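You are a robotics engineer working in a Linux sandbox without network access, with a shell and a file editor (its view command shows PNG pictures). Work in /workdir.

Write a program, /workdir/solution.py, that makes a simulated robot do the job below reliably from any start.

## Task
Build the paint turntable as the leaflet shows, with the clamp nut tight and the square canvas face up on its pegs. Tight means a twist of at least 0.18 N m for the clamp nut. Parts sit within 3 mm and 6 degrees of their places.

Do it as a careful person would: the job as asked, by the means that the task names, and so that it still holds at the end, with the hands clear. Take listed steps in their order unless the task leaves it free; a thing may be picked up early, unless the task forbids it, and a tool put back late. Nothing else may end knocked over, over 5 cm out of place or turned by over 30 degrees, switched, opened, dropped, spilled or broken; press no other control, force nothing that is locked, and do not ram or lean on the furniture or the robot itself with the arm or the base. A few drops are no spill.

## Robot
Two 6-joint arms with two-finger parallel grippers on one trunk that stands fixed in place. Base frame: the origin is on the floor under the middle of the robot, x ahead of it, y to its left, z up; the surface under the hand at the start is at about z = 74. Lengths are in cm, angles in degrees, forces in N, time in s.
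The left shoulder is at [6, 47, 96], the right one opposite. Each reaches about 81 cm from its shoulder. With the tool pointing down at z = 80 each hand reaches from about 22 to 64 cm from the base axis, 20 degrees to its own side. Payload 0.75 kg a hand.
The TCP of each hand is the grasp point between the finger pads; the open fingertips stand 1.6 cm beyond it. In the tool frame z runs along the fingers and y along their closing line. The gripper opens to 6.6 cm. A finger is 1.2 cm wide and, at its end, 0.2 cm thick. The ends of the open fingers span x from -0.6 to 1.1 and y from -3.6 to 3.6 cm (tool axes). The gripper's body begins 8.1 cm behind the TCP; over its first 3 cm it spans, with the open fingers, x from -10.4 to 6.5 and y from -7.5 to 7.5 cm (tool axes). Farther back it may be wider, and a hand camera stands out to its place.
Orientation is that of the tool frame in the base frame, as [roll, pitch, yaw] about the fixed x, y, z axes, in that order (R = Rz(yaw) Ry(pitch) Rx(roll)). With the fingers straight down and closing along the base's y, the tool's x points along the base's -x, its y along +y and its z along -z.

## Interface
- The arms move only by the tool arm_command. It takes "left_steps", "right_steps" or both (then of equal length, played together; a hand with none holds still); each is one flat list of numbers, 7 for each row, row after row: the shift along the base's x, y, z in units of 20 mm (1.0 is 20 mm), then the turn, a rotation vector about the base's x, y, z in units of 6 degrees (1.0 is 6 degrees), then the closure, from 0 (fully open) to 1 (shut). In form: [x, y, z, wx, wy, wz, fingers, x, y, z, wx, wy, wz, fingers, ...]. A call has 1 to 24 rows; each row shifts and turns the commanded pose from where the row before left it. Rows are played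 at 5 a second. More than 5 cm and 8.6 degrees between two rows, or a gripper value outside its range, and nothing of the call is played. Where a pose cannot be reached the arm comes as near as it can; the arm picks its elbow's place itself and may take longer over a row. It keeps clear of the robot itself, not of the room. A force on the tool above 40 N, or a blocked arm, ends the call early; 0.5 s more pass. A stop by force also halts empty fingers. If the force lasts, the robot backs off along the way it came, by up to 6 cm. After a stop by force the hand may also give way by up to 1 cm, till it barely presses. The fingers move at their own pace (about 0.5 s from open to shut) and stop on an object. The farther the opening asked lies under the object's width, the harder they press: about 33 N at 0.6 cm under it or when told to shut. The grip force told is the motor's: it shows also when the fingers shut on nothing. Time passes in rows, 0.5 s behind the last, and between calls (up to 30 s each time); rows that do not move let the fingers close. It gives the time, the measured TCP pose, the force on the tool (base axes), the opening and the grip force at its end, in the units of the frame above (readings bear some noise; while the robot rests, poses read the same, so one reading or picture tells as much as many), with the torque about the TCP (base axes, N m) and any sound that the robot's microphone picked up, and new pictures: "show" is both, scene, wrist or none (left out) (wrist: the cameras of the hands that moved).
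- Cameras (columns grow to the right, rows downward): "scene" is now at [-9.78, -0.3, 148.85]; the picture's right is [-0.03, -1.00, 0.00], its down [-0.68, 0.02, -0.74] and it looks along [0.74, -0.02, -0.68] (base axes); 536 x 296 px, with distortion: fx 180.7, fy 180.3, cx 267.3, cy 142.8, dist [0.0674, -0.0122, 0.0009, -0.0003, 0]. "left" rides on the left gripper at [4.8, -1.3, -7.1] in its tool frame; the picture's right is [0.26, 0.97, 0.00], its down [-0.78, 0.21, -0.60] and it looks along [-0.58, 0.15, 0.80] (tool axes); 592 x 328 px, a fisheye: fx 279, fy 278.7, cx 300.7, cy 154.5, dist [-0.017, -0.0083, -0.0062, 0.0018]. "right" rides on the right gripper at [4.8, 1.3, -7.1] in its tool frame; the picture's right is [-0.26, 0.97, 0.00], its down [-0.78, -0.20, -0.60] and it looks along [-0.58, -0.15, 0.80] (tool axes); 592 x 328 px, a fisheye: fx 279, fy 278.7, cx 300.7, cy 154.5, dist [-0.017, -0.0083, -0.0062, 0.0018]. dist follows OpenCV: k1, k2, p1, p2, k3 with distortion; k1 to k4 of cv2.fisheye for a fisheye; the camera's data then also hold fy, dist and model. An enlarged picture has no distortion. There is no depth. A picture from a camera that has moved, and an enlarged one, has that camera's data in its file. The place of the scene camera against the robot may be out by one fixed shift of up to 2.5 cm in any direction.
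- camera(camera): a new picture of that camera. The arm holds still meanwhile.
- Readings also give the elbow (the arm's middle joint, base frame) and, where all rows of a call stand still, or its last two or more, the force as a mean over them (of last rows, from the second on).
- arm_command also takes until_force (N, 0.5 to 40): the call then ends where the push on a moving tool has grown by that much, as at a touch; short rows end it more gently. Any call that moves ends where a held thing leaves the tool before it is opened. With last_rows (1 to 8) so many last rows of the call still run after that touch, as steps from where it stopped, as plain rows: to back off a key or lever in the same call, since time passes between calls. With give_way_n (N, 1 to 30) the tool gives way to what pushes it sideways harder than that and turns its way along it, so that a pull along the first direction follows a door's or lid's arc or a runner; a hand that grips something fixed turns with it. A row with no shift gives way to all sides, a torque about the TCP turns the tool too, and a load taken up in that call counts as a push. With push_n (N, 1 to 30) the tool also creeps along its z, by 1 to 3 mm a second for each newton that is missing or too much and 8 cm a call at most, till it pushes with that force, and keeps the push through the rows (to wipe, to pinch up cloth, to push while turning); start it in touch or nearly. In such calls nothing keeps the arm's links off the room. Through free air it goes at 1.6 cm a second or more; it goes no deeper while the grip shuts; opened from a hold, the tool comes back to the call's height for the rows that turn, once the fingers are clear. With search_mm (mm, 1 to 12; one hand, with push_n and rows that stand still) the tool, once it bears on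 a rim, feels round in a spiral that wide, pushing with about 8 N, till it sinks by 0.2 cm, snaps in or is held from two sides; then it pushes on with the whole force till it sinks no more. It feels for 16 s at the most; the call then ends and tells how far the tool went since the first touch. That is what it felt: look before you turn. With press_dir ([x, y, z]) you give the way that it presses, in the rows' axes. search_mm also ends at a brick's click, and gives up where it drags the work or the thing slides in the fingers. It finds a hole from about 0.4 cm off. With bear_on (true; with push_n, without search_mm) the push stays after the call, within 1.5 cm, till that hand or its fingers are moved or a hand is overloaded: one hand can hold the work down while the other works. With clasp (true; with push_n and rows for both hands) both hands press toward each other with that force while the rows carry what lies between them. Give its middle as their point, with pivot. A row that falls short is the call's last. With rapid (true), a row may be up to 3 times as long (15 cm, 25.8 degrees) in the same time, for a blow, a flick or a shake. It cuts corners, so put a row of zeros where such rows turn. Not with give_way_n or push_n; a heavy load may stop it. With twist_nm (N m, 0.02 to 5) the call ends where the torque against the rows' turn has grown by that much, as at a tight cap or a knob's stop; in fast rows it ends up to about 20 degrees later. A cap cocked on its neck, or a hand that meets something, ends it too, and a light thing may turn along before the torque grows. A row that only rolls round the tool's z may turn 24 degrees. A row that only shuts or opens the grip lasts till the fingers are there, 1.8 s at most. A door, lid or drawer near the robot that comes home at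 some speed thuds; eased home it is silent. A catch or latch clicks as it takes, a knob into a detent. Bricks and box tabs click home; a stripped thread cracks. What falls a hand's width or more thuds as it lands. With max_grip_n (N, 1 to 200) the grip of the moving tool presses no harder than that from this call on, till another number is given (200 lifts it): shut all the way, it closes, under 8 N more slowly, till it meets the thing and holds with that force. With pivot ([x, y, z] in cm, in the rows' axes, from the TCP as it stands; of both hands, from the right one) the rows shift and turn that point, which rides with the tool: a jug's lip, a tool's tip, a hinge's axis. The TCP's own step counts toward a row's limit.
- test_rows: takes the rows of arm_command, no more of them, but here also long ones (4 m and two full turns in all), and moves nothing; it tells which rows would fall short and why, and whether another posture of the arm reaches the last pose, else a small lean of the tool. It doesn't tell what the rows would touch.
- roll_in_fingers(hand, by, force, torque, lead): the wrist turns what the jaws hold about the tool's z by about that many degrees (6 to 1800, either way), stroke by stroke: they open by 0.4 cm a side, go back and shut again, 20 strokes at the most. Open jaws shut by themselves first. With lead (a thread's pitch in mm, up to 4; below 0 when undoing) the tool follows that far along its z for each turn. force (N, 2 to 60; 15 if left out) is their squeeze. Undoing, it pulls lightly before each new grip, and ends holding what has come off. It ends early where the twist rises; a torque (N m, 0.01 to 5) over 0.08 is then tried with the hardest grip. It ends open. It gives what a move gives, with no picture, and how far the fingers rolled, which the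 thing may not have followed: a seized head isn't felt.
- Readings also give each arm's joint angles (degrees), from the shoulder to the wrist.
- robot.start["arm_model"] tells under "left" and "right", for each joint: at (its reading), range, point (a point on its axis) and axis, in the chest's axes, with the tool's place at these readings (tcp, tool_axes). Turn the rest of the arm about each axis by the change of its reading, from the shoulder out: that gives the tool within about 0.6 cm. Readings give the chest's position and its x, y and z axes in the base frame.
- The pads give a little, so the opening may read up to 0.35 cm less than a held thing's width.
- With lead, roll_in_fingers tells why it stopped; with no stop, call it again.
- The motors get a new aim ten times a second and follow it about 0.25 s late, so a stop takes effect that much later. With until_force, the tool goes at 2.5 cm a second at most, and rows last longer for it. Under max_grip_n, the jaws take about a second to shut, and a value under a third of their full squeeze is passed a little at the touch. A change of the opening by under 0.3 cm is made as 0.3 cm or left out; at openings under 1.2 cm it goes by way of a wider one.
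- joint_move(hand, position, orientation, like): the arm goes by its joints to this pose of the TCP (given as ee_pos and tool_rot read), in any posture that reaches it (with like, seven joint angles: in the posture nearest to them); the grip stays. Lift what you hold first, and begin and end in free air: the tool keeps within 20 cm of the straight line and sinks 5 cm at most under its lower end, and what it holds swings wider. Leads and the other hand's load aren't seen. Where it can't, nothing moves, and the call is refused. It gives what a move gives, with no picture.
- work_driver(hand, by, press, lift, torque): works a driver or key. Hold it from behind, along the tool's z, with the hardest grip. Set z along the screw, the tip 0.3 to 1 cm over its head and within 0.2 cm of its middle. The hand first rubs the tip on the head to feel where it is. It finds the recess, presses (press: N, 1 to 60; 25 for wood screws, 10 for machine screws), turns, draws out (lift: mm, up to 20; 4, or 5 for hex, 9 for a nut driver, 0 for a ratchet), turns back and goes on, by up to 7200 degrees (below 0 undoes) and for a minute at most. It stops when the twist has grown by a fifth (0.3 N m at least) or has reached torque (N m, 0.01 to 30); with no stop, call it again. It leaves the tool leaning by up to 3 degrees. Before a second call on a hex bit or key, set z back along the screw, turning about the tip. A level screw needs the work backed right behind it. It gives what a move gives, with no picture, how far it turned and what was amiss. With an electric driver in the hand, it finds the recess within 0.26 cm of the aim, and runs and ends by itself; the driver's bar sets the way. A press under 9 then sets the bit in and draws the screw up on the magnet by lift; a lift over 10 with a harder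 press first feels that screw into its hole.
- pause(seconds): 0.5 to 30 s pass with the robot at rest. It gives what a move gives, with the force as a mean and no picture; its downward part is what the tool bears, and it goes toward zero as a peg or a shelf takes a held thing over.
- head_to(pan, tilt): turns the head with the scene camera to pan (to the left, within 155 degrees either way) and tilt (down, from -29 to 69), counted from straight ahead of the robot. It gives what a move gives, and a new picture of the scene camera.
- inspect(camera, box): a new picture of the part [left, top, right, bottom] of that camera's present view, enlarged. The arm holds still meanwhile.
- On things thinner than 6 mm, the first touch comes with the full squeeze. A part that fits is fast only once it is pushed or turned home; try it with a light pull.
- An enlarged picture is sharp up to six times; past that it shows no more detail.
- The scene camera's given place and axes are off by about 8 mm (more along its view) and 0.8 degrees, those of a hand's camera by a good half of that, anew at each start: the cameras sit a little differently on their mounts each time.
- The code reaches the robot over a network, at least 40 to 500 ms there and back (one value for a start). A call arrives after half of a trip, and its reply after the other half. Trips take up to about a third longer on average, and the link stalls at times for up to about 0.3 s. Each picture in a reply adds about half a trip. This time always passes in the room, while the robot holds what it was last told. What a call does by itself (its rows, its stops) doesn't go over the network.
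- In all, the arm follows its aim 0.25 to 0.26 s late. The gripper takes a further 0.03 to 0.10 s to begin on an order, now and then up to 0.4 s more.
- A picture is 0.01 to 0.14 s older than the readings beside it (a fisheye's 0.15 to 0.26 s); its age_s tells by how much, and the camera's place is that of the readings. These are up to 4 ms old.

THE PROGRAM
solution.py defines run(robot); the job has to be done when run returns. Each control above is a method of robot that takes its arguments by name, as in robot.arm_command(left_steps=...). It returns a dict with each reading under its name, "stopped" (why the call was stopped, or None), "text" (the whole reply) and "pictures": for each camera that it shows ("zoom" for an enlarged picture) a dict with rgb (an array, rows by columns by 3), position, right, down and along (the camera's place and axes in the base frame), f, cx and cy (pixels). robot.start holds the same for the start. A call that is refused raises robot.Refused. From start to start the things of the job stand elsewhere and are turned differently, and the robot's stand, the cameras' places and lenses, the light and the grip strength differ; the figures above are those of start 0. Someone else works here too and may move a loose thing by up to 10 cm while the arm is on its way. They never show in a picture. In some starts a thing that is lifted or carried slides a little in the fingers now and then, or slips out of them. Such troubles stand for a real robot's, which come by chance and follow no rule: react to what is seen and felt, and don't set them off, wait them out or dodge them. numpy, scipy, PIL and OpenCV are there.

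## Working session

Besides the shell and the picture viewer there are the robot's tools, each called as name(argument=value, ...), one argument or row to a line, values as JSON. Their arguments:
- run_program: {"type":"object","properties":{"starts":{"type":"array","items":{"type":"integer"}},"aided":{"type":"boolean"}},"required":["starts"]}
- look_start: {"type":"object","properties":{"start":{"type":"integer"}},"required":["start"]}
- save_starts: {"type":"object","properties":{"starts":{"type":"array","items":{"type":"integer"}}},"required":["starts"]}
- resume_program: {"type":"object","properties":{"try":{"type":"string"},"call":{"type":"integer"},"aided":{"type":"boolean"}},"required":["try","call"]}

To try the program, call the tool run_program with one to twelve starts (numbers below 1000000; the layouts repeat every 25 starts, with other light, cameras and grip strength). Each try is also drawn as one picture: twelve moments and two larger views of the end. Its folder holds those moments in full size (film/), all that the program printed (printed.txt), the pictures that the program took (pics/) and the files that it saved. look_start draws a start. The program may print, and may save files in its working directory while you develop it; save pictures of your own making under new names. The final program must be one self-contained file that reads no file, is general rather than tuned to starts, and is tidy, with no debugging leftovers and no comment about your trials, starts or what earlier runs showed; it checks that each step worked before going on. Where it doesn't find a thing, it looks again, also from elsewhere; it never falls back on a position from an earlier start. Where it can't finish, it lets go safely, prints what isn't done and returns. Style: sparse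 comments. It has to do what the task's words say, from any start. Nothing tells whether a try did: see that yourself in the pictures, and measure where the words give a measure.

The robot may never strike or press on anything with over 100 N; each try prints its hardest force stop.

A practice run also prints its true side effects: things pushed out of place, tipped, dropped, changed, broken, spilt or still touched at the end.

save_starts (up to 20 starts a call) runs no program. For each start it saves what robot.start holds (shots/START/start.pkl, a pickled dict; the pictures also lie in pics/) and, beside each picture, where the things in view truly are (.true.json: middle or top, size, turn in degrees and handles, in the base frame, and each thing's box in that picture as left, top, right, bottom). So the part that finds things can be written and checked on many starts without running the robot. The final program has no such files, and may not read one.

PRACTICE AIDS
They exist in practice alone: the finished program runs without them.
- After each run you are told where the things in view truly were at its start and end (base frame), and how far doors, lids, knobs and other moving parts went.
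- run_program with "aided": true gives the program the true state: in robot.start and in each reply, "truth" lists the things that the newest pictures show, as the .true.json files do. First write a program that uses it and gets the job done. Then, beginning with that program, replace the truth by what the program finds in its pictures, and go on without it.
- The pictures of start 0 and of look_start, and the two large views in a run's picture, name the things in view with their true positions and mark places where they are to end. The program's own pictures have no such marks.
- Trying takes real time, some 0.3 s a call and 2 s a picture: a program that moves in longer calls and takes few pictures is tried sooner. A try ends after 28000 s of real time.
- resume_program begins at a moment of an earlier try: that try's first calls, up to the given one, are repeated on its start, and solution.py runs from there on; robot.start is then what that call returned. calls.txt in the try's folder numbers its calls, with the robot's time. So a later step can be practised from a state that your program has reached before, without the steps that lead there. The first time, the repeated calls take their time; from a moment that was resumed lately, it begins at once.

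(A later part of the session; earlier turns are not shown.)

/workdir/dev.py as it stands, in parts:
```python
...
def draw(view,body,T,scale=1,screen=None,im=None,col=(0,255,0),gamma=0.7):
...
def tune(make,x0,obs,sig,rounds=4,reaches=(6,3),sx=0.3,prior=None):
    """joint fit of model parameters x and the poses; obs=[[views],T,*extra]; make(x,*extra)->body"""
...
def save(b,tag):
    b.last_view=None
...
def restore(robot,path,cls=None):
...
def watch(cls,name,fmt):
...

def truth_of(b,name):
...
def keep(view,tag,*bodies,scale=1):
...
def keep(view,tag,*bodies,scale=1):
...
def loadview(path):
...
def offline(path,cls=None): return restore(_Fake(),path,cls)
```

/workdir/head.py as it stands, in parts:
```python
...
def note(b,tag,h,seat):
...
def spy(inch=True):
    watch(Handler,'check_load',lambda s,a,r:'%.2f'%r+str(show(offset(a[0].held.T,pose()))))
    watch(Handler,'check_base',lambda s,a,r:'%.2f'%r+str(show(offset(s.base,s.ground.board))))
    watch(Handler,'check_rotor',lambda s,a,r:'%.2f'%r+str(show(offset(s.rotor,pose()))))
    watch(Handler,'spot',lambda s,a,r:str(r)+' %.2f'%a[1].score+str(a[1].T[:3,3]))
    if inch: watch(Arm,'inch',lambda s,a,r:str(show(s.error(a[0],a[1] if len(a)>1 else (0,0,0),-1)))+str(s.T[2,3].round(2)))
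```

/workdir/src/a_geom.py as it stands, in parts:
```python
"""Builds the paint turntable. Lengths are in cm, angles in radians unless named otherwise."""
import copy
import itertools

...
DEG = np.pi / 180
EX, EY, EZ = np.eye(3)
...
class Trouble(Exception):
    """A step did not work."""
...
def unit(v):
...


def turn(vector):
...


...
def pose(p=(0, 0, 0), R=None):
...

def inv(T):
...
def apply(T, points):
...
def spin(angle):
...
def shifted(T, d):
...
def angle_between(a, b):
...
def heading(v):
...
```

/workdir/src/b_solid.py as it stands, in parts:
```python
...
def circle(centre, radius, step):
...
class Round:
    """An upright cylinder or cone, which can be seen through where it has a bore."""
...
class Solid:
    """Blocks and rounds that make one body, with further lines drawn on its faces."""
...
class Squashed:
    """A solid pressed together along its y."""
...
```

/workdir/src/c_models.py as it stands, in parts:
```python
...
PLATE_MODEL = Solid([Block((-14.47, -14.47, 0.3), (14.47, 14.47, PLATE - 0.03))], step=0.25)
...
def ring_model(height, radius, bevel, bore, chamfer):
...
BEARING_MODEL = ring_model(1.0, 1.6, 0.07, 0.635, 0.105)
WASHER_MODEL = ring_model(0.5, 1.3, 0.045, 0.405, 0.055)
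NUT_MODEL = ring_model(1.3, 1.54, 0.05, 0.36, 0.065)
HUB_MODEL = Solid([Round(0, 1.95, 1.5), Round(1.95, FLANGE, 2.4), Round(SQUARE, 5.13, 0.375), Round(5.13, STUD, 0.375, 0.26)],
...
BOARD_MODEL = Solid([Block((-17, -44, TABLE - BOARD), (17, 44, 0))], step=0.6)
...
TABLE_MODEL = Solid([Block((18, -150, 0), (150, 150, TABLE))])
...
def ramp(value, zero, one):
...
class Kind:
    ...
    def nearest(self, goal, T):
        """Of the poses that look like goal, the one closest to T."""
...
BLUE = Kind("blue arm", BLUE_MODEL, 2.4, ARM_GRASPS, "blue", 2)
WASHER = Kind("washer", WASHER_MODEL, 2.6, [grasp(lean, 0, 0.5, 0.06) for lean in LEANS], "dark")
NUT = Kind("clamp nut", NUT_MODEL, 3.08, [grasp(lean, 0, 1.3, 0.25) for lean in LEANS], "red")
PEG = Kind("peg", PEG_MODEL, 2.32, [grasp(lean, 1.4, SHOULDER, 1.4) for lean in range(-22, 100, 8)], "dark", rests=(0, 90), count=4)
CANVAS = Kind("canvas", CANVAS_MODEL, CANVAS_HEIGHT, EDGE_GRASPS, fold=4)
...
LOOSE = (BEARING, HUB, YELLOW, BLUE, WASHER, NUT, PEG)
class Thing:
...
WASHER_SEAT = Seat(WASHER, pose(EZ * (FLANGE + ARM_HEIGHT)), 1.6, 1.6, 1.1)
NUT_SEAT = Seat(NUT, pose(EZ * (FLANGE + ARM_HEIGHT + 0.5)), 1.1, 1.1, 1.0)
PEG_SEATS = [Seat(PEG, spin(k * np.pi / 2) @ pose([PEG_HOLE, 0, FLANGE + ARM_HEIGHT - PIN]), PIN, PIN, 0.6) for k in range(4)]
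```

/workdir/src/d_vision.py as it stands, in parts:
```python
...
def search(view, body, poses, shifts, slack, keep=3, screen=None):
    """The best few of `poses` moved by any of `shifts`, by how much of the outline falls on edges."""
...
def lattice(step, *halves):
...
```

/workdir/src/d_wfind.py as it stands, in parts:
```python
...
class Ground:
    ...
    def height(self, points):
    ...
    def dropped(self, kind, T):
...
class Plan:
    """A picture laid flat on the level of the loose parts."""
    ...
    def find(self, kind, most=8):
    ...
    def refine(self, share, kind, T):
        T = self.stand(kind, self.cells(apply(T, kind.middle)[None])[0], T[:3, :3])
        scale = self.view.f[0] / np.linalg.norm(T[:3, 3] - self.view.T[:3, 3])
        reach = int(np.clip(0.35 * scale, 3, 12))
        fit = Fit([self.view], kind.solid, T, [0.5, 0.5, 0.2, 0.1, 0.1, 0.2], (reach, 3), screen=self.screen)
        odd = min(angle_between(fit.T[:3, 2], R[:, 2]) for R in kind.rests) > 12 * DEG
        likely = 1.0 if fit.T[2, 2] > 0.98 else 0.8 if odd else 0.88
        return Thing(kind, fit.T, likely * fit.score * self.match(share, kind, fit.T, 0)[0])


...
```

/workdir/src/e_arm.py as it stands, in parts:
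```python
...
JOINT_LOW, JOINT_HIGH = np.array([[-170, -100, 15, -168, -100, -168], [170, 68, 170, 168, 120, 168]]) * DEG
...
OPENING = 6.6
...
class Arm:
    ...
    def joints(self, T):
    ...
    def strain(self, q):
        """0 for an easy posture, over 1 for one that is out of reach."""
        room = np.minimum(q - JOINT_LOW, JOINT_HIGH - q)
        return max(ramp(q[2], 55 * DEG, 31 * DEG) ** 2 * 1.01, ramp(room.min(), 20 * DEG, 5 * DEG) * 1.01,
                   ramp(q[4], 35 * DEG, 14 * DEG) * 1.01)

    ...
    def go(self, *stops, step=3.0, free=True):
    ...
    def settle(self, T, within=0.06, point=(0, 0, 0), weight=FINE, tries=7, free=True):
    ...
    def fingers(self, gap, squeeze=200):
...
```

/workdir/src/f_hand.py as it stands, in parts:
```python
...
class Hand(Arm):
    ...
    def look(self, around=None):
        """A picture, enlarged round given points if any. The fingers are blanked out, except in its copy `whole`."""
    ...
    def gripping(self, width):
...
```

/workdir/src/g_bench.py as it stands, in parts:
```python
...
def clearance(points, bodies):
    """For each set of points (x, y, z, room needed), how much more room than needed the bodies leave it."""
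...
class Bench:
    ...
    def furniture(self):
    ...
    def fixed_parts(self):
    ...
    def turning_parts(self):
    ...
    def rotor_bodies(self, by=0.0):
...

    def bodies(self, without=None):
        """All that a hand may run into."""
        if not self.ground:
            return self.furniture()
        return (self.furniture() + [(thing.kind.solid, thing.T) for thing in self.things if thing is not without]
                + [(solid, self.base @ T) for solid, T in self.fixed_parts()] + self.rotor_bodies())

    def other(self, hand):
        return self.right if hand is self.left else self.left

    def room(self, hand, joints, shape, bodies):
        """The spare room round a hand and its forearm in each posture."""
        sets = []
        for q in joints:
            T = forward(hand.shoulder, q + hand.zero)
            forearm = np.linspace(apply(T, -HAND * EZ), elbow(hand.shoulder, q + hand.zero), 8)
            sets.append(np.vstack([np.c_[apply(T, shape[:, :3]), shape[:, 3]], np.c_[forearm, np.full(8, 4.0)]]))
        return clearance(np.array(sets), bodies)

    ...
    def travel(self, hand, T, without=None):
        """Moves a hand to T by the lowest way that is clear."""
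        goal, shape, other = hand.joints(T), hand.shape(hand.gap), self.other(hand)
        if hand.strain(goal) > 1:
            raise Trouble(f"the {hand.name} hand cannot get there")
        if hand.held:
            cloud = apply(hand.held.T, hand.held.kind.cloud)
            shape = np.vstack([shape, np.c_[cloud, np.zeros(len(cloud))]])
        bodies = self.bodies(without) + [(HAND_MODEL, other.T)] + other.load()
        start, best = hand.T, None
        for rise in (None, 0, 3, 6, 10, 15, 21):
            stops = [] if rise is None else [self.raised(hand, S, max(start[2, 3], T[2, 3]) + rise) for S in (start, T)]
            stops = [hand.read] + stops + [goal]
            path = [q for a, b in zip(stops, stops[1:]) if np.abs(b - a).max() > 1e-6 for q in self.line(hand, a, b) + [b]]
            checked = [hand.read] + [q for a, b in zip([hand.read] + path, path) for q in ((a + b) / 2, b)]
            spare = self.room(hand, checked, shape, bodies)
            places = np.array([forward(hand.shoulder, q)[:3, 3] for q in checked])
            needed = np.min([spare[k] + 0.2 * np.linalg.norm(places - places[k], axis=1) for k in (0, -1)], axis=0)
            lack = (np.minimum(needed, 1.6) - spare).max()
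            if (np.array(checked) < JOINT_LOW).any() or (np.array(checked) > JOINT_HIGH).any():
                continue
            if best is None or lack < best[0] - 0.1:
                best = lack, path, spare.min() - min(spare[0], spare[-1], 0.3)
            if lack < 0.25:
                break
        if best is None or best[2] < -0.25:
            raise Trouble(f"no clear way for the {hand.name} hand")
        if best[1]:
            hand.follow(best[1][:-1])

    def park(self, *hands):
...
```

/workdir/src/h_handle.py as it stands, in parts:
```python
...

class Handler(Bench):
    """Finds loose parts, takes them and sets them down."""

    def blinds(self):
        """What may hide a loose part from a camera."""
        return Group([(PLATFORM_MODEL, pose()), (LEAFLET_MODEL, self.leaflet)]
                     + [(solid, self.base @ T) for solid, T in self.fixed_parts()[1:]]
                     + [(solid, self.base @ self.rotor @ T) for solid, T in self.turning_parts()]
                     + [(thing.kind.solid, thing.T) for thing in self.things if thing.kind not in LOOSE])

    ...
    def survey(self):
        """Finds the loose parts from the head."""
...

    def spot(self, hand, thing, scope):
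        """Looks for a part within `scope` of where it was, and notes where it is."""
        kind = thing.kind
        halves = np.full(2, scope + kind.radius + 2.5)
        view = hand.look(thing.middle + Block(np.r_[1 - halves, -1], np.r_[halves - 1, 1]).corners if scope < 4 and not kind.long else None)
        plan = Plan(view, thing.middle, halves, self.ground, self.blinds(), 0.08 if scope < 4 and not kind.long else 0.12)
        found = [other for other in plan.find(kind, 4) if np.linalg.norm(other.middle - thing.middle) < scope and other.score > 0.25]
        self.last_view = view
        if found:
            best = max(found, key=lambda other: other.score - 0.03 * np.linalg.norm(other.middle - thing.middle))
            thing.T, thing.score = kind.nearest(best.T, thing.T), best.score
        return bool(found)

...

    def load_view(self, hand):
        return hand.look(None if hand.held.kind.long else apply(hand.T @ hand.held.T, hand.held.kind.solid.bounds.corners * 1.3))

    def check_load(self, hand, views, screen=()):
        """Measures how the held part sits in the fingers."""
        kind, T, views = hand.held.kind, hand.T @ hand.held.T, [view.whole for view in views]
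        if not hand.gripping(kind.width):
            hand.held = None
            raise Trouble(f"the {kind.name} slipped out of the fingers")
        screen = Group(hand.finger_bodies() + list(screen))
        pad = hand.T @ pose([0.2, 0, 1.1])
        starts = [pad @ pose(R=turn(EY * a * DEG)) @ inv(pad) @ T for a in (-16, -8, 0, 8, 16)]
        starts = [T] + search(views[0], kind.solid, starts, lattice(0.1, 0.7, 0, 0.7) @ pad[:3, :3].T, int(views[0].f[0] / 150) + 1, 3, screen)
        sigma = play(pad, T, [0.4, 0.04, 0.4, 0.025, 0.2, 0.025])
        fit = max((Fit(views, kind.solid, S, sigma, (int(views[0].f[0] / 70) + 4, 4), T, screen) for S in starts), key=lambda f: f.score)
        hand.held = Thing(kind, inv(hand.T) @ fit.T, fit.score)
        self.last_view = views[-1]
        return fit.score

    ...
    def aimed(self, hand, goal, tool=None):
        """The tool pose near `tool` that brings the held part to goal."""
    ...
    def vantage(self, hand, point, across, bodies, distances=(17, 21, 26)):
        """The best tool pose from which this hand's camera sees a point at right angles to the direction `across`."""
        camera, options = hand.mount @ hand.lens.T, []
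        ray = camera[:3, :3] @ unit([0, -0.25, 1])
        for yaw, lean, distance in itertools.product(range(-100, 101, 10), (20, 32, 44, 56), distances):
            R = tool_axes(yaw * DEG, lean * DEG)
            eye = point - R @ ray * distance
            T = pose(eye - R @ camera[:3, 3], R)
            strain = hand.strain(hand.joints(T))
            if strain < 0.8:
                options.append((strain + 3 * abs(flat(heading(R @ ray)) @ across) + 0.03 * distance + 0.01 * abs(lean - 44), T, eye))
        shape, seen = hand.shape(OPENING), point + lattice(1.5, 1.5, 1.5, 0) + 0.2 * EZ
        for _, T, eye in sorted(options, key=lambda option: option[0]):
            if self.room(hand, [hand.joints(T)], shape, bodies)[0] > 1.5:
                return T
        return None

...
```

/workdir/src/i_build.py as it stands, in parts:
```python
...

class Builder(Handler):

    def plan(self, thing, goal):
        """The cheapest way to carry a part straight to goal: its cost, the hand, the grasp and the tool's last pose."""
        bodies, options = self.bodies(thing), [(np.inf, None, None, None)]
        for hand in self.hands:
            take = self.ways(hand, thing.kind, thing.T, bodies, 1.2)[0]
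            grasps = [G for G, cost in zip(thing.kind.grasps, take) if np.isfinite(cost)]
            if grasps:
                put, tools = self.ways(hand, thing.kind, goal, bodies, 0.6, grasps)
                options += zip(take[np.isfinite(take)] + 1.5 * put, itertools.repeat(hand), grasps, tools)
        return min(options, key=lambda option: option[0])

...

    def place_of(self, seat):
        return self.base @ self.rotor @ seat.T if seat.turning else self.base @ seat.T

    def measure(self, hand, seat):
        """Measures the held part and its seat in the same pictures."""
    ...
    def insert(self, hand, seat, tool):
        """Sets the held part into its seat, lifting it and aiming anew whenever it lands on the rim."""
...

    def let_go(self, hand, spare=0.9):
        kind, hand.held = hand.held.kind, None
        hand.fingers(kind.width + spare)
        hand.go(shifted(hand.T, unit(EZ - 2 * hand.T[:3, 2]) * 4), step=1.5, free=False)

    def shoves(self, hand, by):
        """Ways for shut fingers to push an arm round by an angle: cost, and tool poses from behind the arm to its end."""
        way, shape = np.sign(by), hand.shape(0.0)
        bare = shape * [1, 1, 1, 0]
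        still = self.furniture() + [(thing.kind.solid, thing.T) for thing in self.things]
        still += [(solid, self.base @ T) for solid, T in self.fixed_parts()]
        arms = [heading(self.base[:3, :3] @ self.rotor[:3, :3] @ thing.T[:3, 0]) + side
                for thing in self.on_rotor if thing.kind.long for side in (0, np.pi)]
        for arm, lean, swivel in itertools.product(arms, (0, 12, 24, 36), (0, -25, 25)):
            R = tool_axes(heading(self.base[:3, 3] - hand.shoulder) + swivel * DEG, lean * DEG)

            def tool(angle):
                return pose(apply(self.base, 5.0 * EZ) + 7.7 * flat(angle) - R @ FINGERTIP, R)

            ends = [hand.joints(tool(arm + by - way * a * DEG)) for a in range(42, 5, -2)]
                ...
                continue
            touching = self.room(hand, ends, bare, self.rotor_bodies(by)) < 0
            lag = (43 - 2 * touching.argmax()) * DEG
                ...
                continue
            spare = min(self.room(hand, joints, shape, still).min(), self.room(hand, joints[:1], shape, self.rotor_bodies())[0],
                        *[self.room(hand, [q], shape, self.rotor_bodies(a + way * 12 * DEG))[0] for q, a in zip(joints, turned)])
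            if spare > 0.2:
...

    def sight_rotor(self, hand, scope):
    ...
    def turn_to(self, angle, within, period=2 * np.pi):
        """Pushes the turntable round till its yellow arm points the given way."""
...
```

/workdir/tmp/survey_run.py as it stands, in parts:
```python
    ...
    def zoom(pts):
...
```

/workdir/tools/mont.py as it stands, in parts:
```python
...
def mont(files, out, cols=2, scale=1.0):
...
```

```bash
cd /workdir && python3 - <<'E'
s=open('src/c_models.py').read()
s=s.replace("ring_model(0.5, 1.3, 0.045, 0.405, 0.055)","ring_model(0.49, 1.4, 0.05, 0.43, 0.06)").replace('WASHER_MODEL, 2.6,','WASHER_MODEL, 2.8,')
s=s.replace("range(-22, 100, 8)","range(-46, 100, 8)")
open('src/c_models.py','w').write(s)

s=open('src/e_arm.py').read()
s=s.replace('''        room = np.minimum(q - JOINT_LOW, JOINT_HIGH - q)
        return max(ramp(q[2], 55 * DEG, 31 * DEG) ** 2 * 1.01, ramp(room.min(), 20 * DEG, 5 * DEG) * 1.01,
                   ramp(q[4], 35 * DEG, 14 * DEG) * 1.01)''','''        room = np.minimum(q - JOINT_LOW, JOINT_HIGH - q).min() / DEG
        return max(max(55 - q[2] / DEG, 0) ** 2 / 24 ** 2, (20 - room) / 15, (35 - q[4] / DEG) / 21)''')
open('src/e_arm.py','w').write(s)

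s=open('src/g_bench.py').read()
a=s.index("    def bodies(self, without=None):"); b=s.index("    def other(")
s=s[:a]+'''    def standing(self):
        return self.furniture() + [(solid, self.base @ T) for solid, T in self.fixed_parts()]

    def lying(self, without=None):
        return [(thing.kind.solid, thing.T) for thing in self.things if thing is not without]

    def bodies(self, without=None):
        """All that a hand may run into."""
        return self.standing() + self.lying(without) + self.rotor_bodies() if self.ground else self.furniture()

'''+s[b:]
open('src/g_bench.py','w').write(s)

s=open('src/h_handle.py').read()
a=s.index("    def spot("); b=s.index("    def load_view(")
s=s[:a]+'''    def spot(self, view, thing, scope):
        """Looks for a part within `scope` of where it was, and notes where it is."""
        kind = thing.kind
        halves = np.full(2, scope + kind.radius + 2.5)
        plan = Plan(view, thing.middle, halves, self.ground, self.blinds(), 0.08 if scope < 4 and not kind.long else 0.12)
        found = [other for other in plan.find(kind, 4) if np.linalg.norm(other.middle - thing.middle) < scope and other.score > 0.25
                 and all(np.linalg.norm(other.middle - known.middle) > 1.5 for known in self.things if known is not thing)]
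        self.last_view = view
        if found:
            best = max(found, key=lambda other: other.score - 0.03 * np.linalg.norm(other.middle - thing.middle))
            thing.T, thing.score = kind.nearest(best.T, thing.T), best.score
        return bool(found)

    def ways(self, hand, kind, T, opening, grasps=None, without=None, by=0.0):
        """For each grasp the cost and the tool pose of the best way to apply it to a part at T, the turntable turned `by`."""
        tools = [T @ S @ G for G in grasps or kind.grasps for S in kind.turns]
        cost = np.array([1.5 * (1 + tool[2, 2]) if tool[2, 2] < 0.1 else np.inf for tool in tools])
        for i in np.flatnonzero(np.isfinite(cost)):
            q = hand.joints(tools[i])
            cost[i] += 3 * hand.strain(q) + 0.1 * abs(q[5]) if hand.strain(q) <= 1 else np.inf
        shape, standing = hand.shape(min(kind.width + opening, OPENING)), self.standing()
        floors = [body for body in standing if body[0] in (TABLE_MODEL, BOARD_MODEL, PLATE_MODEL)]
        built = [body for body in standing if body[0] not in (TABLE_MODEL, BOARD_MODEL, PLATE_MODEL)]
        built += self.rotor_bodies(by) + [(kind.solid, T)]
        for up, back in ((0, 0), (0, 2.5), (4.5, 0), (0, 6), (2.2, 0)):
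            rows = cost.reshape(-1, len(kind.turns))
            rows[rows > rows.min(1, keepdims=True) + (2.5 if up or back else 1e3)] = np.inf
            some = np.flatnonzero(np.isfinite(cost))
            if not len(some):
                break
            postures = [hand.joints(shifted(tools[i], up * EZ + back * retreat(tools[i]))) for i in some]
            low, spare, free = self.room(hand, postures, shape, floors if not up + back else [], built, self.lying(without))
            cost[some] += 6 * ramp(low, 0.04, -0.12) + 0.5 * ramp(spare, 0.7, 0) + 2.5 * ramp(free, 1.1, 0.1) ** 2
            cost[some[(np.minimum(spare, low) < -0.12) | (free < 0.1) | (np.array([hand.strain(q) for q in postures]) > 1)]] = np.inf
        rows = cost.reshape(-1, len(kind.turns))
        return rows.min(1), [tools[i * len(kind.turns) + k] for i, k in enumerate(rows.argmin(1))]

    def pick(self, hand, thing, G):
        """Takes a part with grasp G. Returns False if the part turns out not to be where it was thought to be."""
        kind = thing.kind
        for distance, scope in ((7.0, 3.0), (2.5, 1.2)):
            options = [(*self.ways(hand, kind, thing.T, opening, [G], thing), opening) for opening in (1.2, 2.0)]
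            cost, (tool,), opening = min(options, key=lambda option: option[0][0] - 0.3 * option[2])
            if np.isinf(cost[0]):
                return False
            hand.closure = 1 - min(kind.width + opening, OPENING) / OPENING
            self.travel(hand, shifted(tool, retreat(tool) * distance))
            before, wide = thing.T, hand.look() if scope > 2 or kind.long else None
            near = wide if kind.long else hand.look(thing.middle + lattice(1, 1, 1, 0) * (scope + kind.radius + 1))
            if not (self.spot(near, thing, scope) or self.spot(wide or hand.look(), thing, 13)):
                raise Trouble(f"the {kind.name} is not where it was")
            if np.linalg.norm(thing.T[:3, 3] - before[:3, 3]) > scope or angle_between(thing.T[:3, 2], before[:3, 2]) > 25 * DEG:
                return False
            for other in self.things:
                if scope > 2 and other is not thing and other.kind in LOOSE and np.linalg.norm(other.middle - thing.middle) < 12:
                    self.spot(wide, other, 1.5)
        tool = thing.T @ inv(before) @ tool
        hand.go(tool, step=1.2)
        hand.settle(tool, 0.15, weight=(1, 1, 1.5, 1, 1, 1), tries=5)
        hand.fingers(0)
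        if not hand.gripping(kind.width):
            hand.fingers(kind.width + opening)
            hand.go(shifted(hand.T, retreat(tool) * 6), step=1.5)
            raise Trouble(f"the fingers missed the {kind.name}")
        self.things.remove(thing)
        hand.held = Thing(kind, inv(G))
        hand.go(shifted(hand.T, EZ * 4.5), step=1.5)
        self.check_load(hand, [self.load_view(hand)])
        return True

    def let_go(self, hand, opening=0.9):
        kind, hand.held = hand.held.kind, None
        hand.fingers(kind.width + opening)
        hand.go(shifted(hand.T, retreat(hand.T) * 4.5), step=1.5, free=False)

    def put_down(self, hand, goal, tool):
        """Sets the held part down on the ground."""
        kind = hand.held.kind
        self.travel(hand, shifted(self.aimed(hand, goal, tool), 3 * EZ))
        self.check_load(hand, [self.load_view(hand)])
        tool = self.aimed(hand, goal)
        hand.go(shifted(tool, 0.25 * EZ), step=1.2)
        hand.settle(shifted(tool, 0.03 * EZ), 0.1, weight=(0.3, 0.3, 1, 1.5, 1.5, 0.5), tries=4, free=False)
        self.things.append(Thing(kind, self.ground.dropped(kind, hand.T @ hand.held.T)))
        self.let_go(hand)

'''+s[b:]
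s=s.replace('''        fit = max((Fit(views, kind.solid, S, sigma, (int(views[0].f[0] / 70) + 4, 4), T, screen) for S in starts), key=lambda f: f.score)''','''        fit = max((Fit(views, body, S, sigma, (int(views[0].f[0] / 70) + 4, 4), T, screen) for S in starts), key=lambda f: f.score)''')
s=s.replace("starts = [T] + search(views[0], kind.solid, starts,","starts = [T] + search(views[0], body, starts,")
s=s.replace("        pad = hand.T @ pose([0.2, 0, 1.1])\n","        body = Squashed(kind.solid, min((hand.gap + 0.18) / kind.width, 1)) if kind is WASHER else kind.solid\n        pad = hand.T @ pose([0.2, 0, 1.1])\n")
s=s.replace('''class Handler(Bench):''','''def retreat(tool):
    """The way by which a hand comes and goes, so that its camera keeps the part in view."""
    return unit(EZ - 2 * tool[:3, 2])


class Handler(Bench):''')
s=s.replace("                     + [(solid, self.base @ self.rotor @ T) for solid, T in self.turning_parts()]\n","                     + self.rotor_bodies()\n")
open('src/h_handle.py','w').write(s)

s=open('src/g_bench.py').read()
s=s.replace('''    def room(self, hand, joints, shape, bodies):
        """The spare room round a hand and its forearm in each posture."""''','''    def room(self, hand, joints, shape, *groups):
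        """For each group of bodies, the spare room round a hand and its forearm in each posture."""''')
s=s.replace("        return clearance(np.array(sets), bodies)","        return [clearance(np.array(sets), bodies) for bodies in groups]")
s=s.replace("spare = self.room(hand, checked, shape, bodies)","spare, = self.room(hand, checked, shape, bodies)")
open('src/g_bench.py','w').write(s)
s=open('src/h_handle.py').read()
s=s.replace("if self.room(hand, [hand.joints(T)], shape, bodies)[0] > 1.5:","if self.room(hand, [hand.joints(T)], shape, bodies)[0][0] > 1.5:")
open('src/h_handle.py','w').write(s)

s=open('src/d_wfind.py').read()
s=s.replace('''        odd = min(angle_between''','''        if fit.T[2, 2] > 0.995:
            ray, sunk = fit.T[:3, 3] - self.view.T[:3, 3], self.ground.height(apply(fit.T, kind.cloud)).max() - fit.T[2, 3]
            fit.T = shifted(fit.T, ray / ray[2] * (sunk - np.clip(sunk, -0.08, 0.08)))
        odd = min(angle_between''')
open('src/d_wfind.py','w').write(s)

s=open('src/i_build.py').read()
a=s.index("    def plan("); b=s.index("    def place_of(")
s=s[:a]+'''    def stages(self, thing):
        """Free places where a part may be set down for another grip."""
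        kind, found = thing.kind, []
        spots = [apply(self.base, [x, y, 0]) for x, y in ((-10.5, 5.5), (-11, -1), (-5.5, 10.5), (-7.5, 7.5), (-8, 2), (2, 11))]
        spots += [apply(self.ground.board, [x, y, 0]) for x, y in ((-6, 20), (-5, 29), (-4, 38), (4, 24), (4, 34))]
        tilts = [] if kind is PEG else [np.eye(3)]
        if thing.T[2, 2] < 0.7 or kind is PEG:
            tilts += [turn(EZ * a * DEG) @ kind.rests[-1 if kind is PEG else 1] for a in range(0, 360, 60)]
        if kind.long:
            tilts = [turn(EZ * a * DEG) for a in (0, 45, 90, 135)]
        bodies = [body for body in self.bodies(thing) if body[0] not in (TABLE_MODEL, BOARD_MODEL, PLATE_MODEL)]
        for R in tilts:
            fitting = []
            for spot in spots:
                T = self.ground.dropped(kind, pose(spot - R @ kind.middle, R))
                cloud = apply(T, kind.cloud)
                if np.ptp(self.ground.height(cloud * 1.0)) == 0 and clearance(np.c_[cloud, np.full(len(cloud), 1.2)][None], bodies)[0] > 0:
                    fitting.append(T)
            found += fitting if len(tilts) == 1 else fitting[:2] + fitting[2:][-2:]
        return found

    def route(self, kind, goals):
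        """The first leg of the cheapest way to bring a part of this kind to any goal (a seat, and a turn of the turntable)."""
        known = {}

        def costs(node, hand, thing):
            if (id(node), hand) not in known:
                seat, by, T = node
                known[id(node), hand] = self.ways(hand, kind, T, 0.6 if seat else 1.2, None, thing, by)
            return known[id(node), hand]

        def legs(a, b, thing):
            for hand in self.hands:
                if np.isfinite(costs(a, hand, thing)[0]).any():
                    put, tools = costs(b, hand, thing)
                    total = costs(a, hand, thing)[0] + (1.5 * put + 0.8 * (b[1] != 0) if b[0] else put + 1.5)
                    yield total.min(), Leg(thing, hand, kind.grasps[total.argmin()], tools[total.argmin()], *b)

        ends = [(seat, by, self.place_of(seat, by)) for seat, by in goals]
        starts = [(thing, (None, 0.0, thing.T)) for thing in self.things if thing.kind is kind]
        best = min([option for thing, start in starts for end in ends for option in legs(start, end, thing)] + [(np.inf, None)], key=first)
        if best[0] < 4.5 or not starts:
            return best[1]
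        thing, start = min(starts, key=lambda item: min(costs(item[1], hand, item[0])[0].min() for hand in self.hands))
        waiting = [(None, 0.0, T) for T in self.stages(thing)]
        reached, (cost, leg, node) = {}, (0.0, None, start)
        while cost + 1.5 < best[0]:
            for other in waiting:
                for more, step in legs(node, other, thing):
                    if cost + more < reached.get(id(other), (np.inf,))[0]:
                        reached[id(other)] = cost + more, leg or step, other
            if not reached:
                break
            cost, leg, node = reached.pop(id(min(reached.values(), key=first)[2]))
            waiting = [other for other in waiting if other is not node]
            best = min([best] + [(cost + more, leg) for end in ends for more, _ in legs(node, end, thing)], key=first)
        print('route', best[0], len(known))
        return best[1]

    def fetch(self, seats, turns=()):
        """Takes a part so that it can be put in one of the seats, turning the turntable or changing the grip on the way."""
        kind = seats[0].kind
        for _ in range(8):
            leg = self.route(kind, [(seat, 0.0) for seat in seats] + list(turns))
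            if leg is None:
                raise Trouble(f"the {kind.name} is out of reach")
            print('leg', leg.hand.name, np.degrees(angle_between(leg.tool[:3,2],-EZ)), leg.G[:3,3], bool(leg.seat), np.degrees(leg.by), leg.T[:3,3])
            if leg.by:
                self.turn_to(heading(self.rotor[:3, 0]) + leg.by, 8 * DEG)
                turns = ()
                continue
            self.park(self.other(leg.hand))
            try:
                if self.pick(leg.hand, leg.thing, leg.G):
                    if leg.seat:
                        return leg
                    self.put_down(leg.hand, leg.T, leg.tool)
            except Trouble as e:
                print(e)
                self.survey()
        raise Trouble(f"the {kind.name} cannot be taken")

'''+s[b:]
s=s.replace('''    def place_of(self, seat):
        return self.base @ self.rotor @ seat.T if''','''    def place_of(self, seat, by=0.0):
        return self.base @ self.rotor @ spin(by) @ seat.T if''')
s=s.replace('''class Builder(Handler):
''','''Leg = collections.namedtuple("Leg", "thing hand G tool seat by T")


def first(option):
    return option[0]


class Builder(Handler):
''')
a=s.index("    def let_go("); b=s.index("    def shoves(")
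s=s[:a]+s[b:]
s=s.replace('''        still = self.furniture() + [(thing.kind.solid, thing.T) for thing in self.things]
        still += [(solid, self.base @ T) for solid, T in self.fixed_parts()]
''','''        still = self.standing() + self.lying()
''')
s=s.replace("touching = self.room(hand, ends, bare, self.rotor_bodies(by)) < 0","touching = self.room(hand, ends, bare, self.rotor_bodies(by))[0] < 0")
s=s.replace('''            spare = min(self.room(hand, joints, shape, still).min(), self.room(hand, joints[:1], shape, self.rotor_bodies())[0],
                        *[self.room(hand, [q], shape, self.rotor_bodies(a + way * 12 * DEG))[0] for q, a in zip(joints, turned)])''','''            ahead = [self.room(hand, [q], shape, self.rotor_bodies(a + way * 12 * DEG))[0] for q, a in zip(joints, turned)]
            spare = min(self.room(hand, joints, shape, still)[0].min(), np.min(ahead))''')
open('src/i_build.py','w').write(s)
s=open('src/a_geom.py').read()
s=s.replace("import copy\n","import collections\nimport copy\n")
open('src/a_geom.py','w').write(s)
s=open('head.py').read()
s=s.replace("watch(Handler,'spot',lambda s,a,r:str(r)+' %.2f'%a[1].score+str(a[1].T[:3,3]))","watch(Handler,'spot',lambda s,a,r:a[1].kind.name+' '+str(r)+' %.2f'%a[1].score+str(a[1].T[:3,3]))\n    watch(Builder,'route',lambda s,a,r:'')")
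open('head.py','w').write(s)
E
cat > tmp/v1.py <<'E'
import sys; sys.path.insert(0,'/workdir')
from head import *
b=offline('runs/045_start0/state_blue.pkl',Builder); spy()
for seats in ([WASHER_SEAT],[NUT_SEAT],PEG_SEATS):
    l=b.route(seats[0].kind,[(s,0.) for s in seats]); print(l.hand.name,np.degrees(angle_between(l.tool[:3,2],-EZ)),bool(l.seat),l.T[:3,3])
E
python3 tmp/v1.py
```

```text
   route  0.3s
left 34.328489551293586 True [46.09 -3.82 81.52]
   route  0.1s
left 50.50795516040732 True [46.08 -3.83 82.02]
   route  2.7s
left 10.147653114397622 True [41.92  1.03 80.46]
```

```bash
cd /workdir && cat > solution.py <<'E'
import sys; sys.path.insert(0,'/workdir')
from head import *
def run(robot):
    b=restore(robot,'/workdir/runs/045_start0/state_blue.pkl',Builder); spy(False)
    seat=WASHER_SEAT
    leg=b.fetch([seat]); h=leg.hand
    print('left',b.insert(h,seat,leg.tool))
    b.let_go(h); b.on_rotor.append(Thing(seat.kind,seat.T)); b.sight_rotor(h,10*DEG); print(truth_of(b,'washer'))
    save(b,seat.kind.name[:4])
    seat=NUT_SEAT
    leg=b.fetch([seat]); h=leg.hand; keep(b.last_view,'nut0',(NUT_MODEL,h.T@h.held.T)); print(h.gap); b.tool=leg.tool; save(b,'nutheld')
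E
```

```text
(no output)
```

resume_program(
  try="045_start0",
  call=271,
  aided=true,
)

```text
start 0: the program ran to its end; ended at 516 s after 44 calls; force stops 0; side effects: spin nut is still touched; picture: runs/046_start0/film.png
truly, at the start (base frame, cm): thrust bearing middle [30.4, 17.9, 75.4], turned 171.0 degrees; turntable hub middle [40.3, 24.5, 77.5], turned -90.0 degrees; turntable arm middle [51.3, 28.6, 75.5], turned -80.0 degrees; turntable arm middle [56.8, 26.0, 75.5], turned -90.0 degrees; thick washer middle [43.8, 15.3, 75.1], turned 20.0 degrees; canvas peg middle [40.2, 19.5, 77.0], turned -88.0 degrees; canvas peg middle [61.5, 31.9, 77.0], turned -167.0 degrees; canvas peg middle [48.7, 14.2, 77.0], turned -155.0 degrees; canvas peg middle [29.1, 27.6, 77.0], turned 117.0 degrees; square canvas middle [45.8, -41.6, 82.5], turned -90.0 degrees; splash wall middle [45.8, -21.9, 80.4], turned 0.0 degrees; splash wall middle [45.8, -26.4, 80.4], turned 0.0 degrees; splash wall middle [45.8, -30.9, 80.4], turned 0.0 degrees; splash wall middle [45.8, -35.4, 80.4], turned 0.0 degrees; clamp nut middle [63.6, 27.0, 75.2], turned 63.0 degrees; turntable base middle [45.8, -4.0, 77.2], turned -90.0 degrees
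truly, at the end (base frame, cm): thrust bearing middle [45.8, -4.0, 77.2], turned 135.0 degrees; turntable hub middle [45.8, -4.0, 80.3], turned 132.0 degrees; turntable arm middle [45.8, -4.0, 80.8], turned -138.0 degrees; turntable arm middle [45.8, -4.0, 80.8], turned -49.0 degrees; thick washer middle [45.8, -4.0, 81.6], turned -55.0 degrees; canvas peg middle [40.2, 19.5, 77.0], turned -88.0 degrees; canvas peg middle [61.5, 31.9, 77.0], turned -167.0 degrees; canvas peg middle [48.7, 14.2, 77.0], turned -156.0 degrees; canvas peg middle [29.1, 27.6, 77.0], turned 117.0 degrees; square canvas middle [45.8, -41.6, 82.5], turned -90.0 degrees; splash wall middle [45.8, -21.8, 80.4], turned 0.0 degrees; splash wall middle [45.8, -26.3, 80.4], turned 0.0 degrees; splash wall middle [45.8, -30.8, 80.4], turned 0.0 degrees; splash wall middle [45.8, -35.3, 80.4], turned 0.0 degrees; clamp nut middle [63.5, 27.2, 79.2], turned 63.0 degrees; turntable base middle [45.8, -4.0, 77.2], turned -90.0 degrees
   route  0.4s
leg left 34.328489551293586 [-0.47  0.    1.86] True 0.0 [46.09 -3.82 81.52]
   spot washer True 0.71[44.16 15.83 74.98] 0.2s
   spot peg True 0.34[49.42 14.88 74.82] 0.3s
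   spot peg True 0.69[40.6  20.24 74.86] 0.4s
   spot washer True 0.78[44.14 15.94 74.98] 0.1s
   check_load 0.71[   0.72    0.      1.81    1.45 -146.48   -0.2 ] 0.2s
   check_load 0.67[   0.86    0.09    1.76    2.76 -146.54   -0.41] 0.2s
   check_base 0.74[ 0.27 -0.05  0.19 -0.06  0.07 -0.1 ] 0.3s
   check_rotor 0.69[ 0.03 -0.17  2.78  0.19 -0.93 40.52] 0.3s
   check_load 0.67[   0.84    0.04    1.73    3.55 -146.43   -0.59] 0.2s
   check_base 0.75[ 0.24 -0.05  0.22 -0.09  0.2  -0.22] 0.3s
   check_rotor 0.70[ 0.02 -0.18  2.78  0.38 -0.94 40.62] 0.3s
 * 291 hover washer [-0.03  0.03  2.15 -0.42 -0.28 -0.01] 0.67 gap 2.42 [([45.7, -4.0, 83.8], -58.0, 1)]
   check_load 0.71[   0.91    0.03    1.63    3.56 -144.81   -0.38] 0.2s
   check_base 0.74[ 0.37 -0.11  0.19 -0.07 -0.02  0.18] 0.3s
   check_rotor 0.72[-0.09 -0.18  2.83 -0.09 -0.56 40.15] 0.3s
 * 301 low washer [-0.07  0.05  0.04 -0.03  0.53  0.  ] 0.71 gap 2.65 [([45.8, -4.1, 81.6], -59.0, 0)]
left 0.04023193308826478
   check_base 0.74[ 0.16 -0.16  0.18  0.19 -0.12  0.01] 0.3s
   check_rotor 0.77[ 0.05  0.    2.81 -0.12 -0.06 42.17] 0.3s
[([45.8, -4.0, 81.6], -55.0, 0)]
## checkpoint wash call 304 clock 499.2
   route  0.1s
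leg left 50.17322027581081 [-0.69  0.    1.88] True 0.0 [46.17 -3.76 82.09]
   spot clamp nut True 0.37[63.33 27.54 75.05] 0.1s
   spot peg True 0.56[61.74 32.72 74.9 ] 0.2s
   spot clamp nut True 0.35[63.33 27.57 75.03] 0.1s
   check_load 0.52[   1.04   -0.      1.82    0.32 -128.93    0.67] 0.2s
3.0
## checkpoint nutheld call 315 clock 515.8
```

```bash
cd /workdir && cat > tmp/v1.py <<'E'
import sys; sys.path.insert(0,'/workdir')
from dev import *
r='runs/046_start0/'
v,Ts=loadview(r+'view_nut0.pkl')
cv2.imwrite('tmp/t0.png',draw(v,None,None,2)[300:900,250:950]); cv2.imwrite('tmp/t1.png',draw(v,NUT_MODEL,Ts[0],2)[300:900,250:950])
z=sorted(glob.glob(r+'pics/*zoom.png'))
mont(['tmp/t0.png','tmp/t1.png',z[-2]],'tmp/m.png',3,1)
E
python3 tmp/v1.py
```

```text
(no output)
```

View /workdir/tmp/m.png

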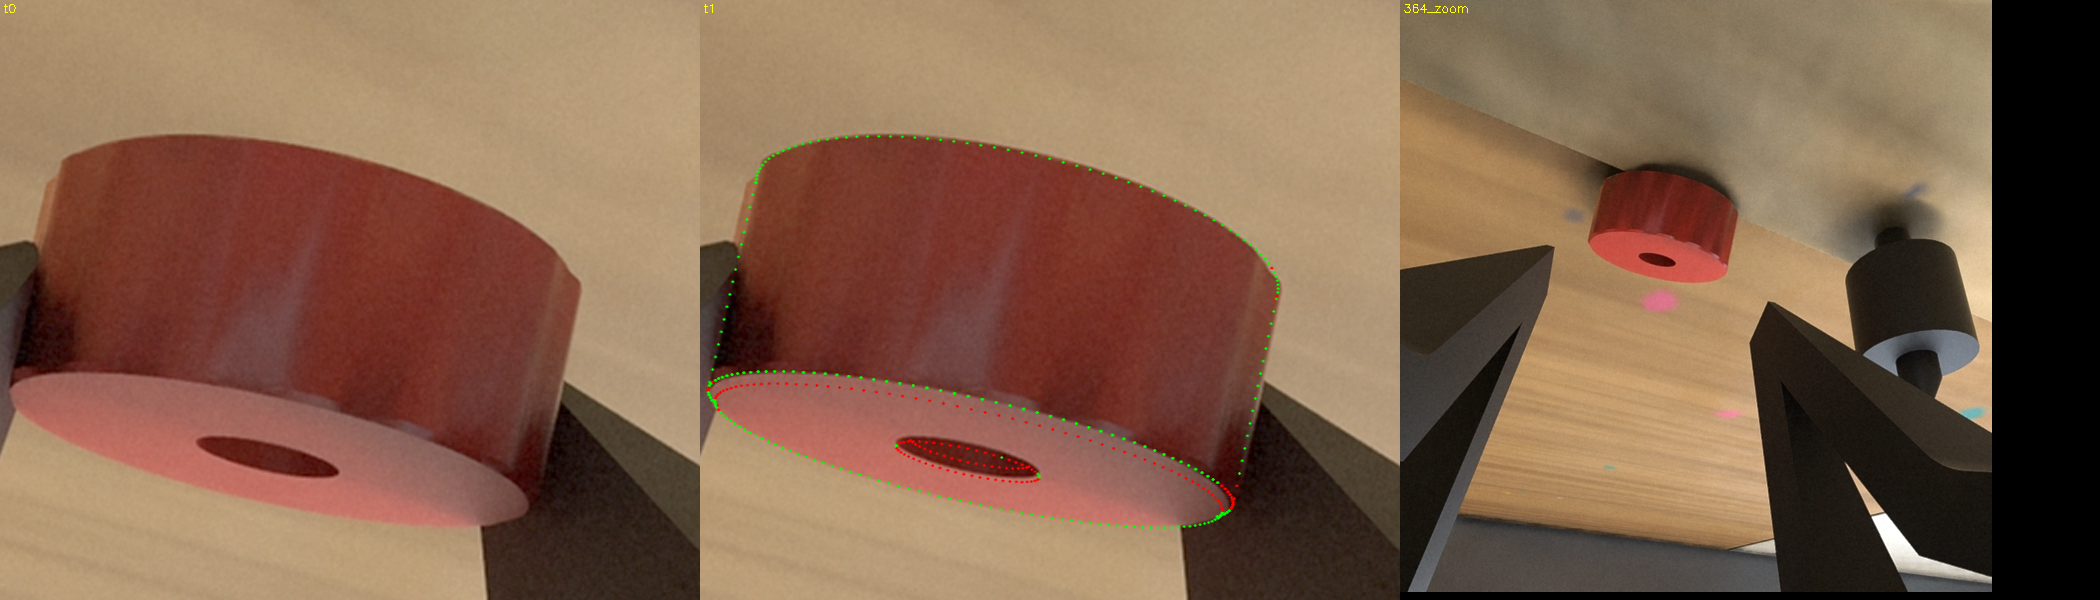

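```bash
cd /workdir && cat > tmp/v1.py <<'E'
import sys; sys.path.insert(0,'/workdir')
from dev import *
r='runs/046_start0/'
b=offline(r+'state_nutheld.pkl'); h=b.left
v,Ts=loadview(r+'view_nut0.pkl')
print(apply(h.T@h.held.T,[0,0,.65]),np.degrees(angle_between((h.T@h.held.T)[:3,2],EZ)))
class Ribbed(Round):
    def edges(s,eye,step): return np.vstack([circle(EZ*z,r,step) for z,r in zip(s.z,s.r)])
for R in (1.5,1.52,1.54):
  def make(x,*ex): return Solid([Ribbed(0,x[0],R,R,x[1],0.005)],[circle(EZ*z,x[1],0.04) for z in(0,x[0])],0.06)
  obs=[[[v],Ts[0]]]
  x=tune(make,[1.3,0.41],obs,[.3,.3,.3,.05,.05,.1],rounds=4,reaches=(8,4),sx=0.05)
  print(R,(inv(h.T)@obs[0][1])[:3,3])
cv2.imwrite('tmp/m.png',draw(v,make(x),obs[0][1],2)[300:900,250:950])
E
python3 tmp/v1.py
```

```text
[63.39 27.73 79.5 ] 25.12522659877178
x [1.253, 0.41] 
sd [0.003, 0.003] 
score 0.9201156773565758
1.5 [ 1.08 -0.03  1.69]
x [1.27, 0.415] 
sd [0.003, 0.003] 
score 0.9207776756646208
1.52 [ 1.03 -0.01  1.81]
x [1.286, 0.421] 
sd [0.003, 0.003] 
score 0.9184137943856263
1.54 [0.98 0.01 1.94]
```

```bash
cd /workdir && python3 - <<'E'
s=open('src/c_models.py').read()
s=s.replace("NUT_MODEL = ring_model(1.3, 1.54, 0.05, 0.36, 0.065)","NUT_MODEL = Solid([Round(0, 1.28, 1.53, 1.53, 0.42, 0.01)], [circle(EZ * z, 0.42, 0.04) for z in (0, 1.28)], 0.07)")
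s=s.replace("NUT_MODEL, 3.08,","NUT_MODEL, 3.2,")
open('src/c_models.py','w').write(s)
E
cat > solution.py <<'E'
import sys; sys.path.insert(0,'/workdir')
from head import *
def run(robot):
    b=restore(robot,'/workdir/runs/046_start0/state_nutheld.pkl',Builder); spy()
    seat=NUT_SEAT; h=b.left; seat.safe=1.15
    print('left',b.insert(h,seat,b.tool))
    save(b,'nutlow')
    T0=h.T; A=pose(apply(b.base,[0,0,0]))
    for a in (15,0,-15,-30,-40):
        T=A@spin(a*DEG)@inv(A)@T0; print(a,h.strain(h.joints(T)))
        if h.strain(h.joints(T))>1: continue
        h.go(shifted(T,-0.1*EZ),free=False); b.measure(h,seat); note(b,'turn',h,seat); print(truth_of(b,'hub'),h.reply['text'][-300:] if a==0 else '')
    b.let_go(h); b.sight_rotor(h,20*DEG); print(truth_of(b,'nut'),truth_of(b,'hub')); save(b,'nuton')
E
```

```text
(no output)
```

resume_program(
  try="046_start0",
  call=315,
  aided=true,
)

```text
start 0: the program ran to its end; ended at 555 s after 29 calls; force stops 0; side effects: none; picture: runs/047_start0/film.png
truly, at the start (base frame, cm): thrust bearing middle [30.4, 17.9, 75.4], turned 171.0 degrees; turntable hub middle [40.3, 24.5, 77.5], turned -90.0 degrees; turntable arm middle [51.3, 28.6, 75.5], turned -80.0 degrees; turntable arm middle [56.8, 26.0, 75.5], turned -90.0 degrees; thick washer middle [43.8, 15.3, 75.1], turned 20.0 degrees; canvas peg middle [40.2, 19.5, 77.0], turned -88.0 degrees; canvas peg middle [61.5, 31.9, 77.0], turned -167.0 degrees; canvas peg middle [48.7, 14.2, 77.0], turned -155.0 degrees; canvas peg middle [29.1, 27.6, 77.0], turned 117.0 degrees; square canvas middle [45.8, -41.6, 82.5], turned -90.0 degrees; splash wall middle [45.8, -21.9, 80.4], turned 0.0 degrees; splash wall middle [45.8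, -26.4, 80.4], turned 0.0 degrees; splash wall middle [45.8, -30.9, 80.4], turned 0.0 degrees; splash wall middle [45.8, -35.4, 80.4], turned 0.0 degrees; clamp nut middle [63.6, 27.0, 75.2], turned 63.0 degrees; turntable base middle [45.8, -4.0, 77.2], turned -90.0 degrees
truly, at the end (base frame, cm): thrust bearing middle [45.8, -4.0, 77.2], turned 135.0 degrees; turntable hub middle [45.8, -4.0, 80.3], turned 117.0 degrees; turntable arm middle [45.8, -4.0, 80.8], turned -153.0 degrees; turntable arm middle [45.8, -4.0, 80.8], turned -63.0 degrees; thick washer middle [45.8, -4.0, 81.6], turned -70.0 degrees; canvas peg middle [40.2, 19.5, 77.0], turned -88.0 degrees; canvas peg middle [61.5, 31.9, 77.0], turned -167.0 degrees; canvas peg middle [48.7, 14.2, 77.0], turned -156.0 degrees; canvas peg middle [29.1, 27.6, 77.0], turned 117.0 degrees; square canvas middle [45.8, -41.6, 82.5], turned -90.0 degrees; splash wall middle [45.8, -21.8, 80.4], turned 0.0 degrees; splash wall middle [45.8, -26.3, 80.4], turned 0.0 degrees; splash wall middle [45.8, -30.8, 80.4], turned 0.0 degrees; splash wall middle [45.8, -35.3, 80.4], turned 0.0 degrees; clamp nut middle [45.8, -4.0, 83.3], turned 12.0 degrees; turntable base middle [45.8, -4.0, 77.2], turned -90.0 degrees
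  inch [ 0.1  -0.03  0.22 -0.04 -0.73  0.04]85.95 2.5s
   inch [ 0.08 -0.01  0.18 -0.14 -0.7   0.11]85.86 1.4s
   inch [-0.03 -0.    0.04 -0.34 -0.61  0.07]85.68 1.5s
   inch [-0.23 -0.15  0.07 -0.64  0.04 -0.3 ]85.54 1.6s
   inch [-0.07  0.04 -0.22 -0.12 -0.51 -0.02]85.39 2.6s
   inch [-0.11 -0.02 -0.16 -0.19 -0.59 -0.03]85.0 4.1s
   inch [-0.04 -0.08  0.2  -0.11 -0.14 -0.8 ]84.99 4.2s
   inch [-0.06 -0.05  0.28 -0.17 -0.34 -0.49]84.99 4.2s
   inch [-0.06 -0.08  0.32 -0.3  -0.67 -0.33]84.99 3.5s
   check_load 0.85[   1.02    0.      1.84    0.34 -129.82    0.73] 0.2s
   check_base 0.71[ 0.26  0.04  0.23 -0.23 -0.36 -0.74] 0.3s
   check_rotor 0.73[ 0.03 -0.21  2.91  0.17  0.06 42.43] 0.4s
 * 332 low clamp nut [-0.19 -0.01  0.79 -0.08 -0.16 -0.  ] 0.85 gap 3.0 [([45.8, -4.0, 83.3], 28.0, 0)]
left 0.7876427721125054
## checkpoint nutlow call 332 clock 539.2
15 0.36244707989023406
   check_load 0.85[   0.98   -0.      1.86    0.37 -129.74    0.77] 0.2s
   check_base 0.57[ 0.33  0.05  0.27 -0.02 -0.33 -0.55] 0.3s
   check_rotor 0.59[ 0.02 -0.12  2.91  0.05 -0.37 57.15] 0.3s
 * 335 turn clamp nut [-0.2  -0.07  0.79  0.03 -0.01  0.  ] 0.85 gap 3.0 [([45.8, -4.0, 83.3], 43.0, 1)]
[([45.8, -4.0, 80.4], 147.0, 1)] 
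0 0.0
   check_load 0.85[   1.03    0.      1.83    0.4  -129.16    0.83] 0.2s
   check_base 0.61[ 0.28  0.02  0.24 -0.16 -0.42 -0.78] 0.3s
   check_rotor 0.72[ 0.01 -0.19  2.92  0.5   0.19 42.99] 0.4s
 * 338 turn clamp nut [-0.19 -0.01  0.78 -0.13 -0.18 -0.  ] 0.85 gap 3.0 [([45.8, -4.1, 83.3], 28.0, 0)]
[([45.8, -4.1, 80.3], 132.0, 0)] 1
right_joint angles: [3.4, -26.6, 0.0, 102.8, -2.8, 103.8, -4.0]
right_elbow: [-2.1, -47.52, 125.52]
left joints allow a turn about the tool's z of: [260.0, -80.0]
chest position: [-0.01, 0.0, 95.99]
chest axes: [[1.0, 0.0, 0.0001], [0.0, 1.0, 0.0], [-0.0001, 0.0, 1.0]]
head pan, tilt: [-0.1, 45.9]
-15 0.7552717163912545
   check_load 0.85[   1.04   -0.01    1.83    0.36 -129.5     0.73] 0.2s
   check_base 0.58[ 0.32 -0.    0.23 -0.16 -0.05 -0.57] 0.3s
   check_rotor 0.55[-0.12 -0.16  2.89  0.25 -0.31 28.82] 0.4s
 * 341 turn clamp nut [-0.2   0.04  0.79 -0.08  0.21  0.  ] 0.85 gap 3.0 [([45.8, -4.0, 83.3], 12.0, 0)]
[([45.8, -4.0, 80.3], 117.0, 0)] 
-30 1.4686526244066644
-40 1.3251140600053268
   check_base 0.66[ 0.15 -0.11  0.25  0.   -0.15 -0.39] 0.3s
   check_rotor 0.64[ 0.08 -0.05  2.84  0.11  0.08 27.36] 0.3s
[([45.8, -4.0, 83.3], 12.0, 0)] [([45.8, -4.0, 80.3], 117.0, 0)]
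## checkpoint nuton call 344 clock 554.9
```

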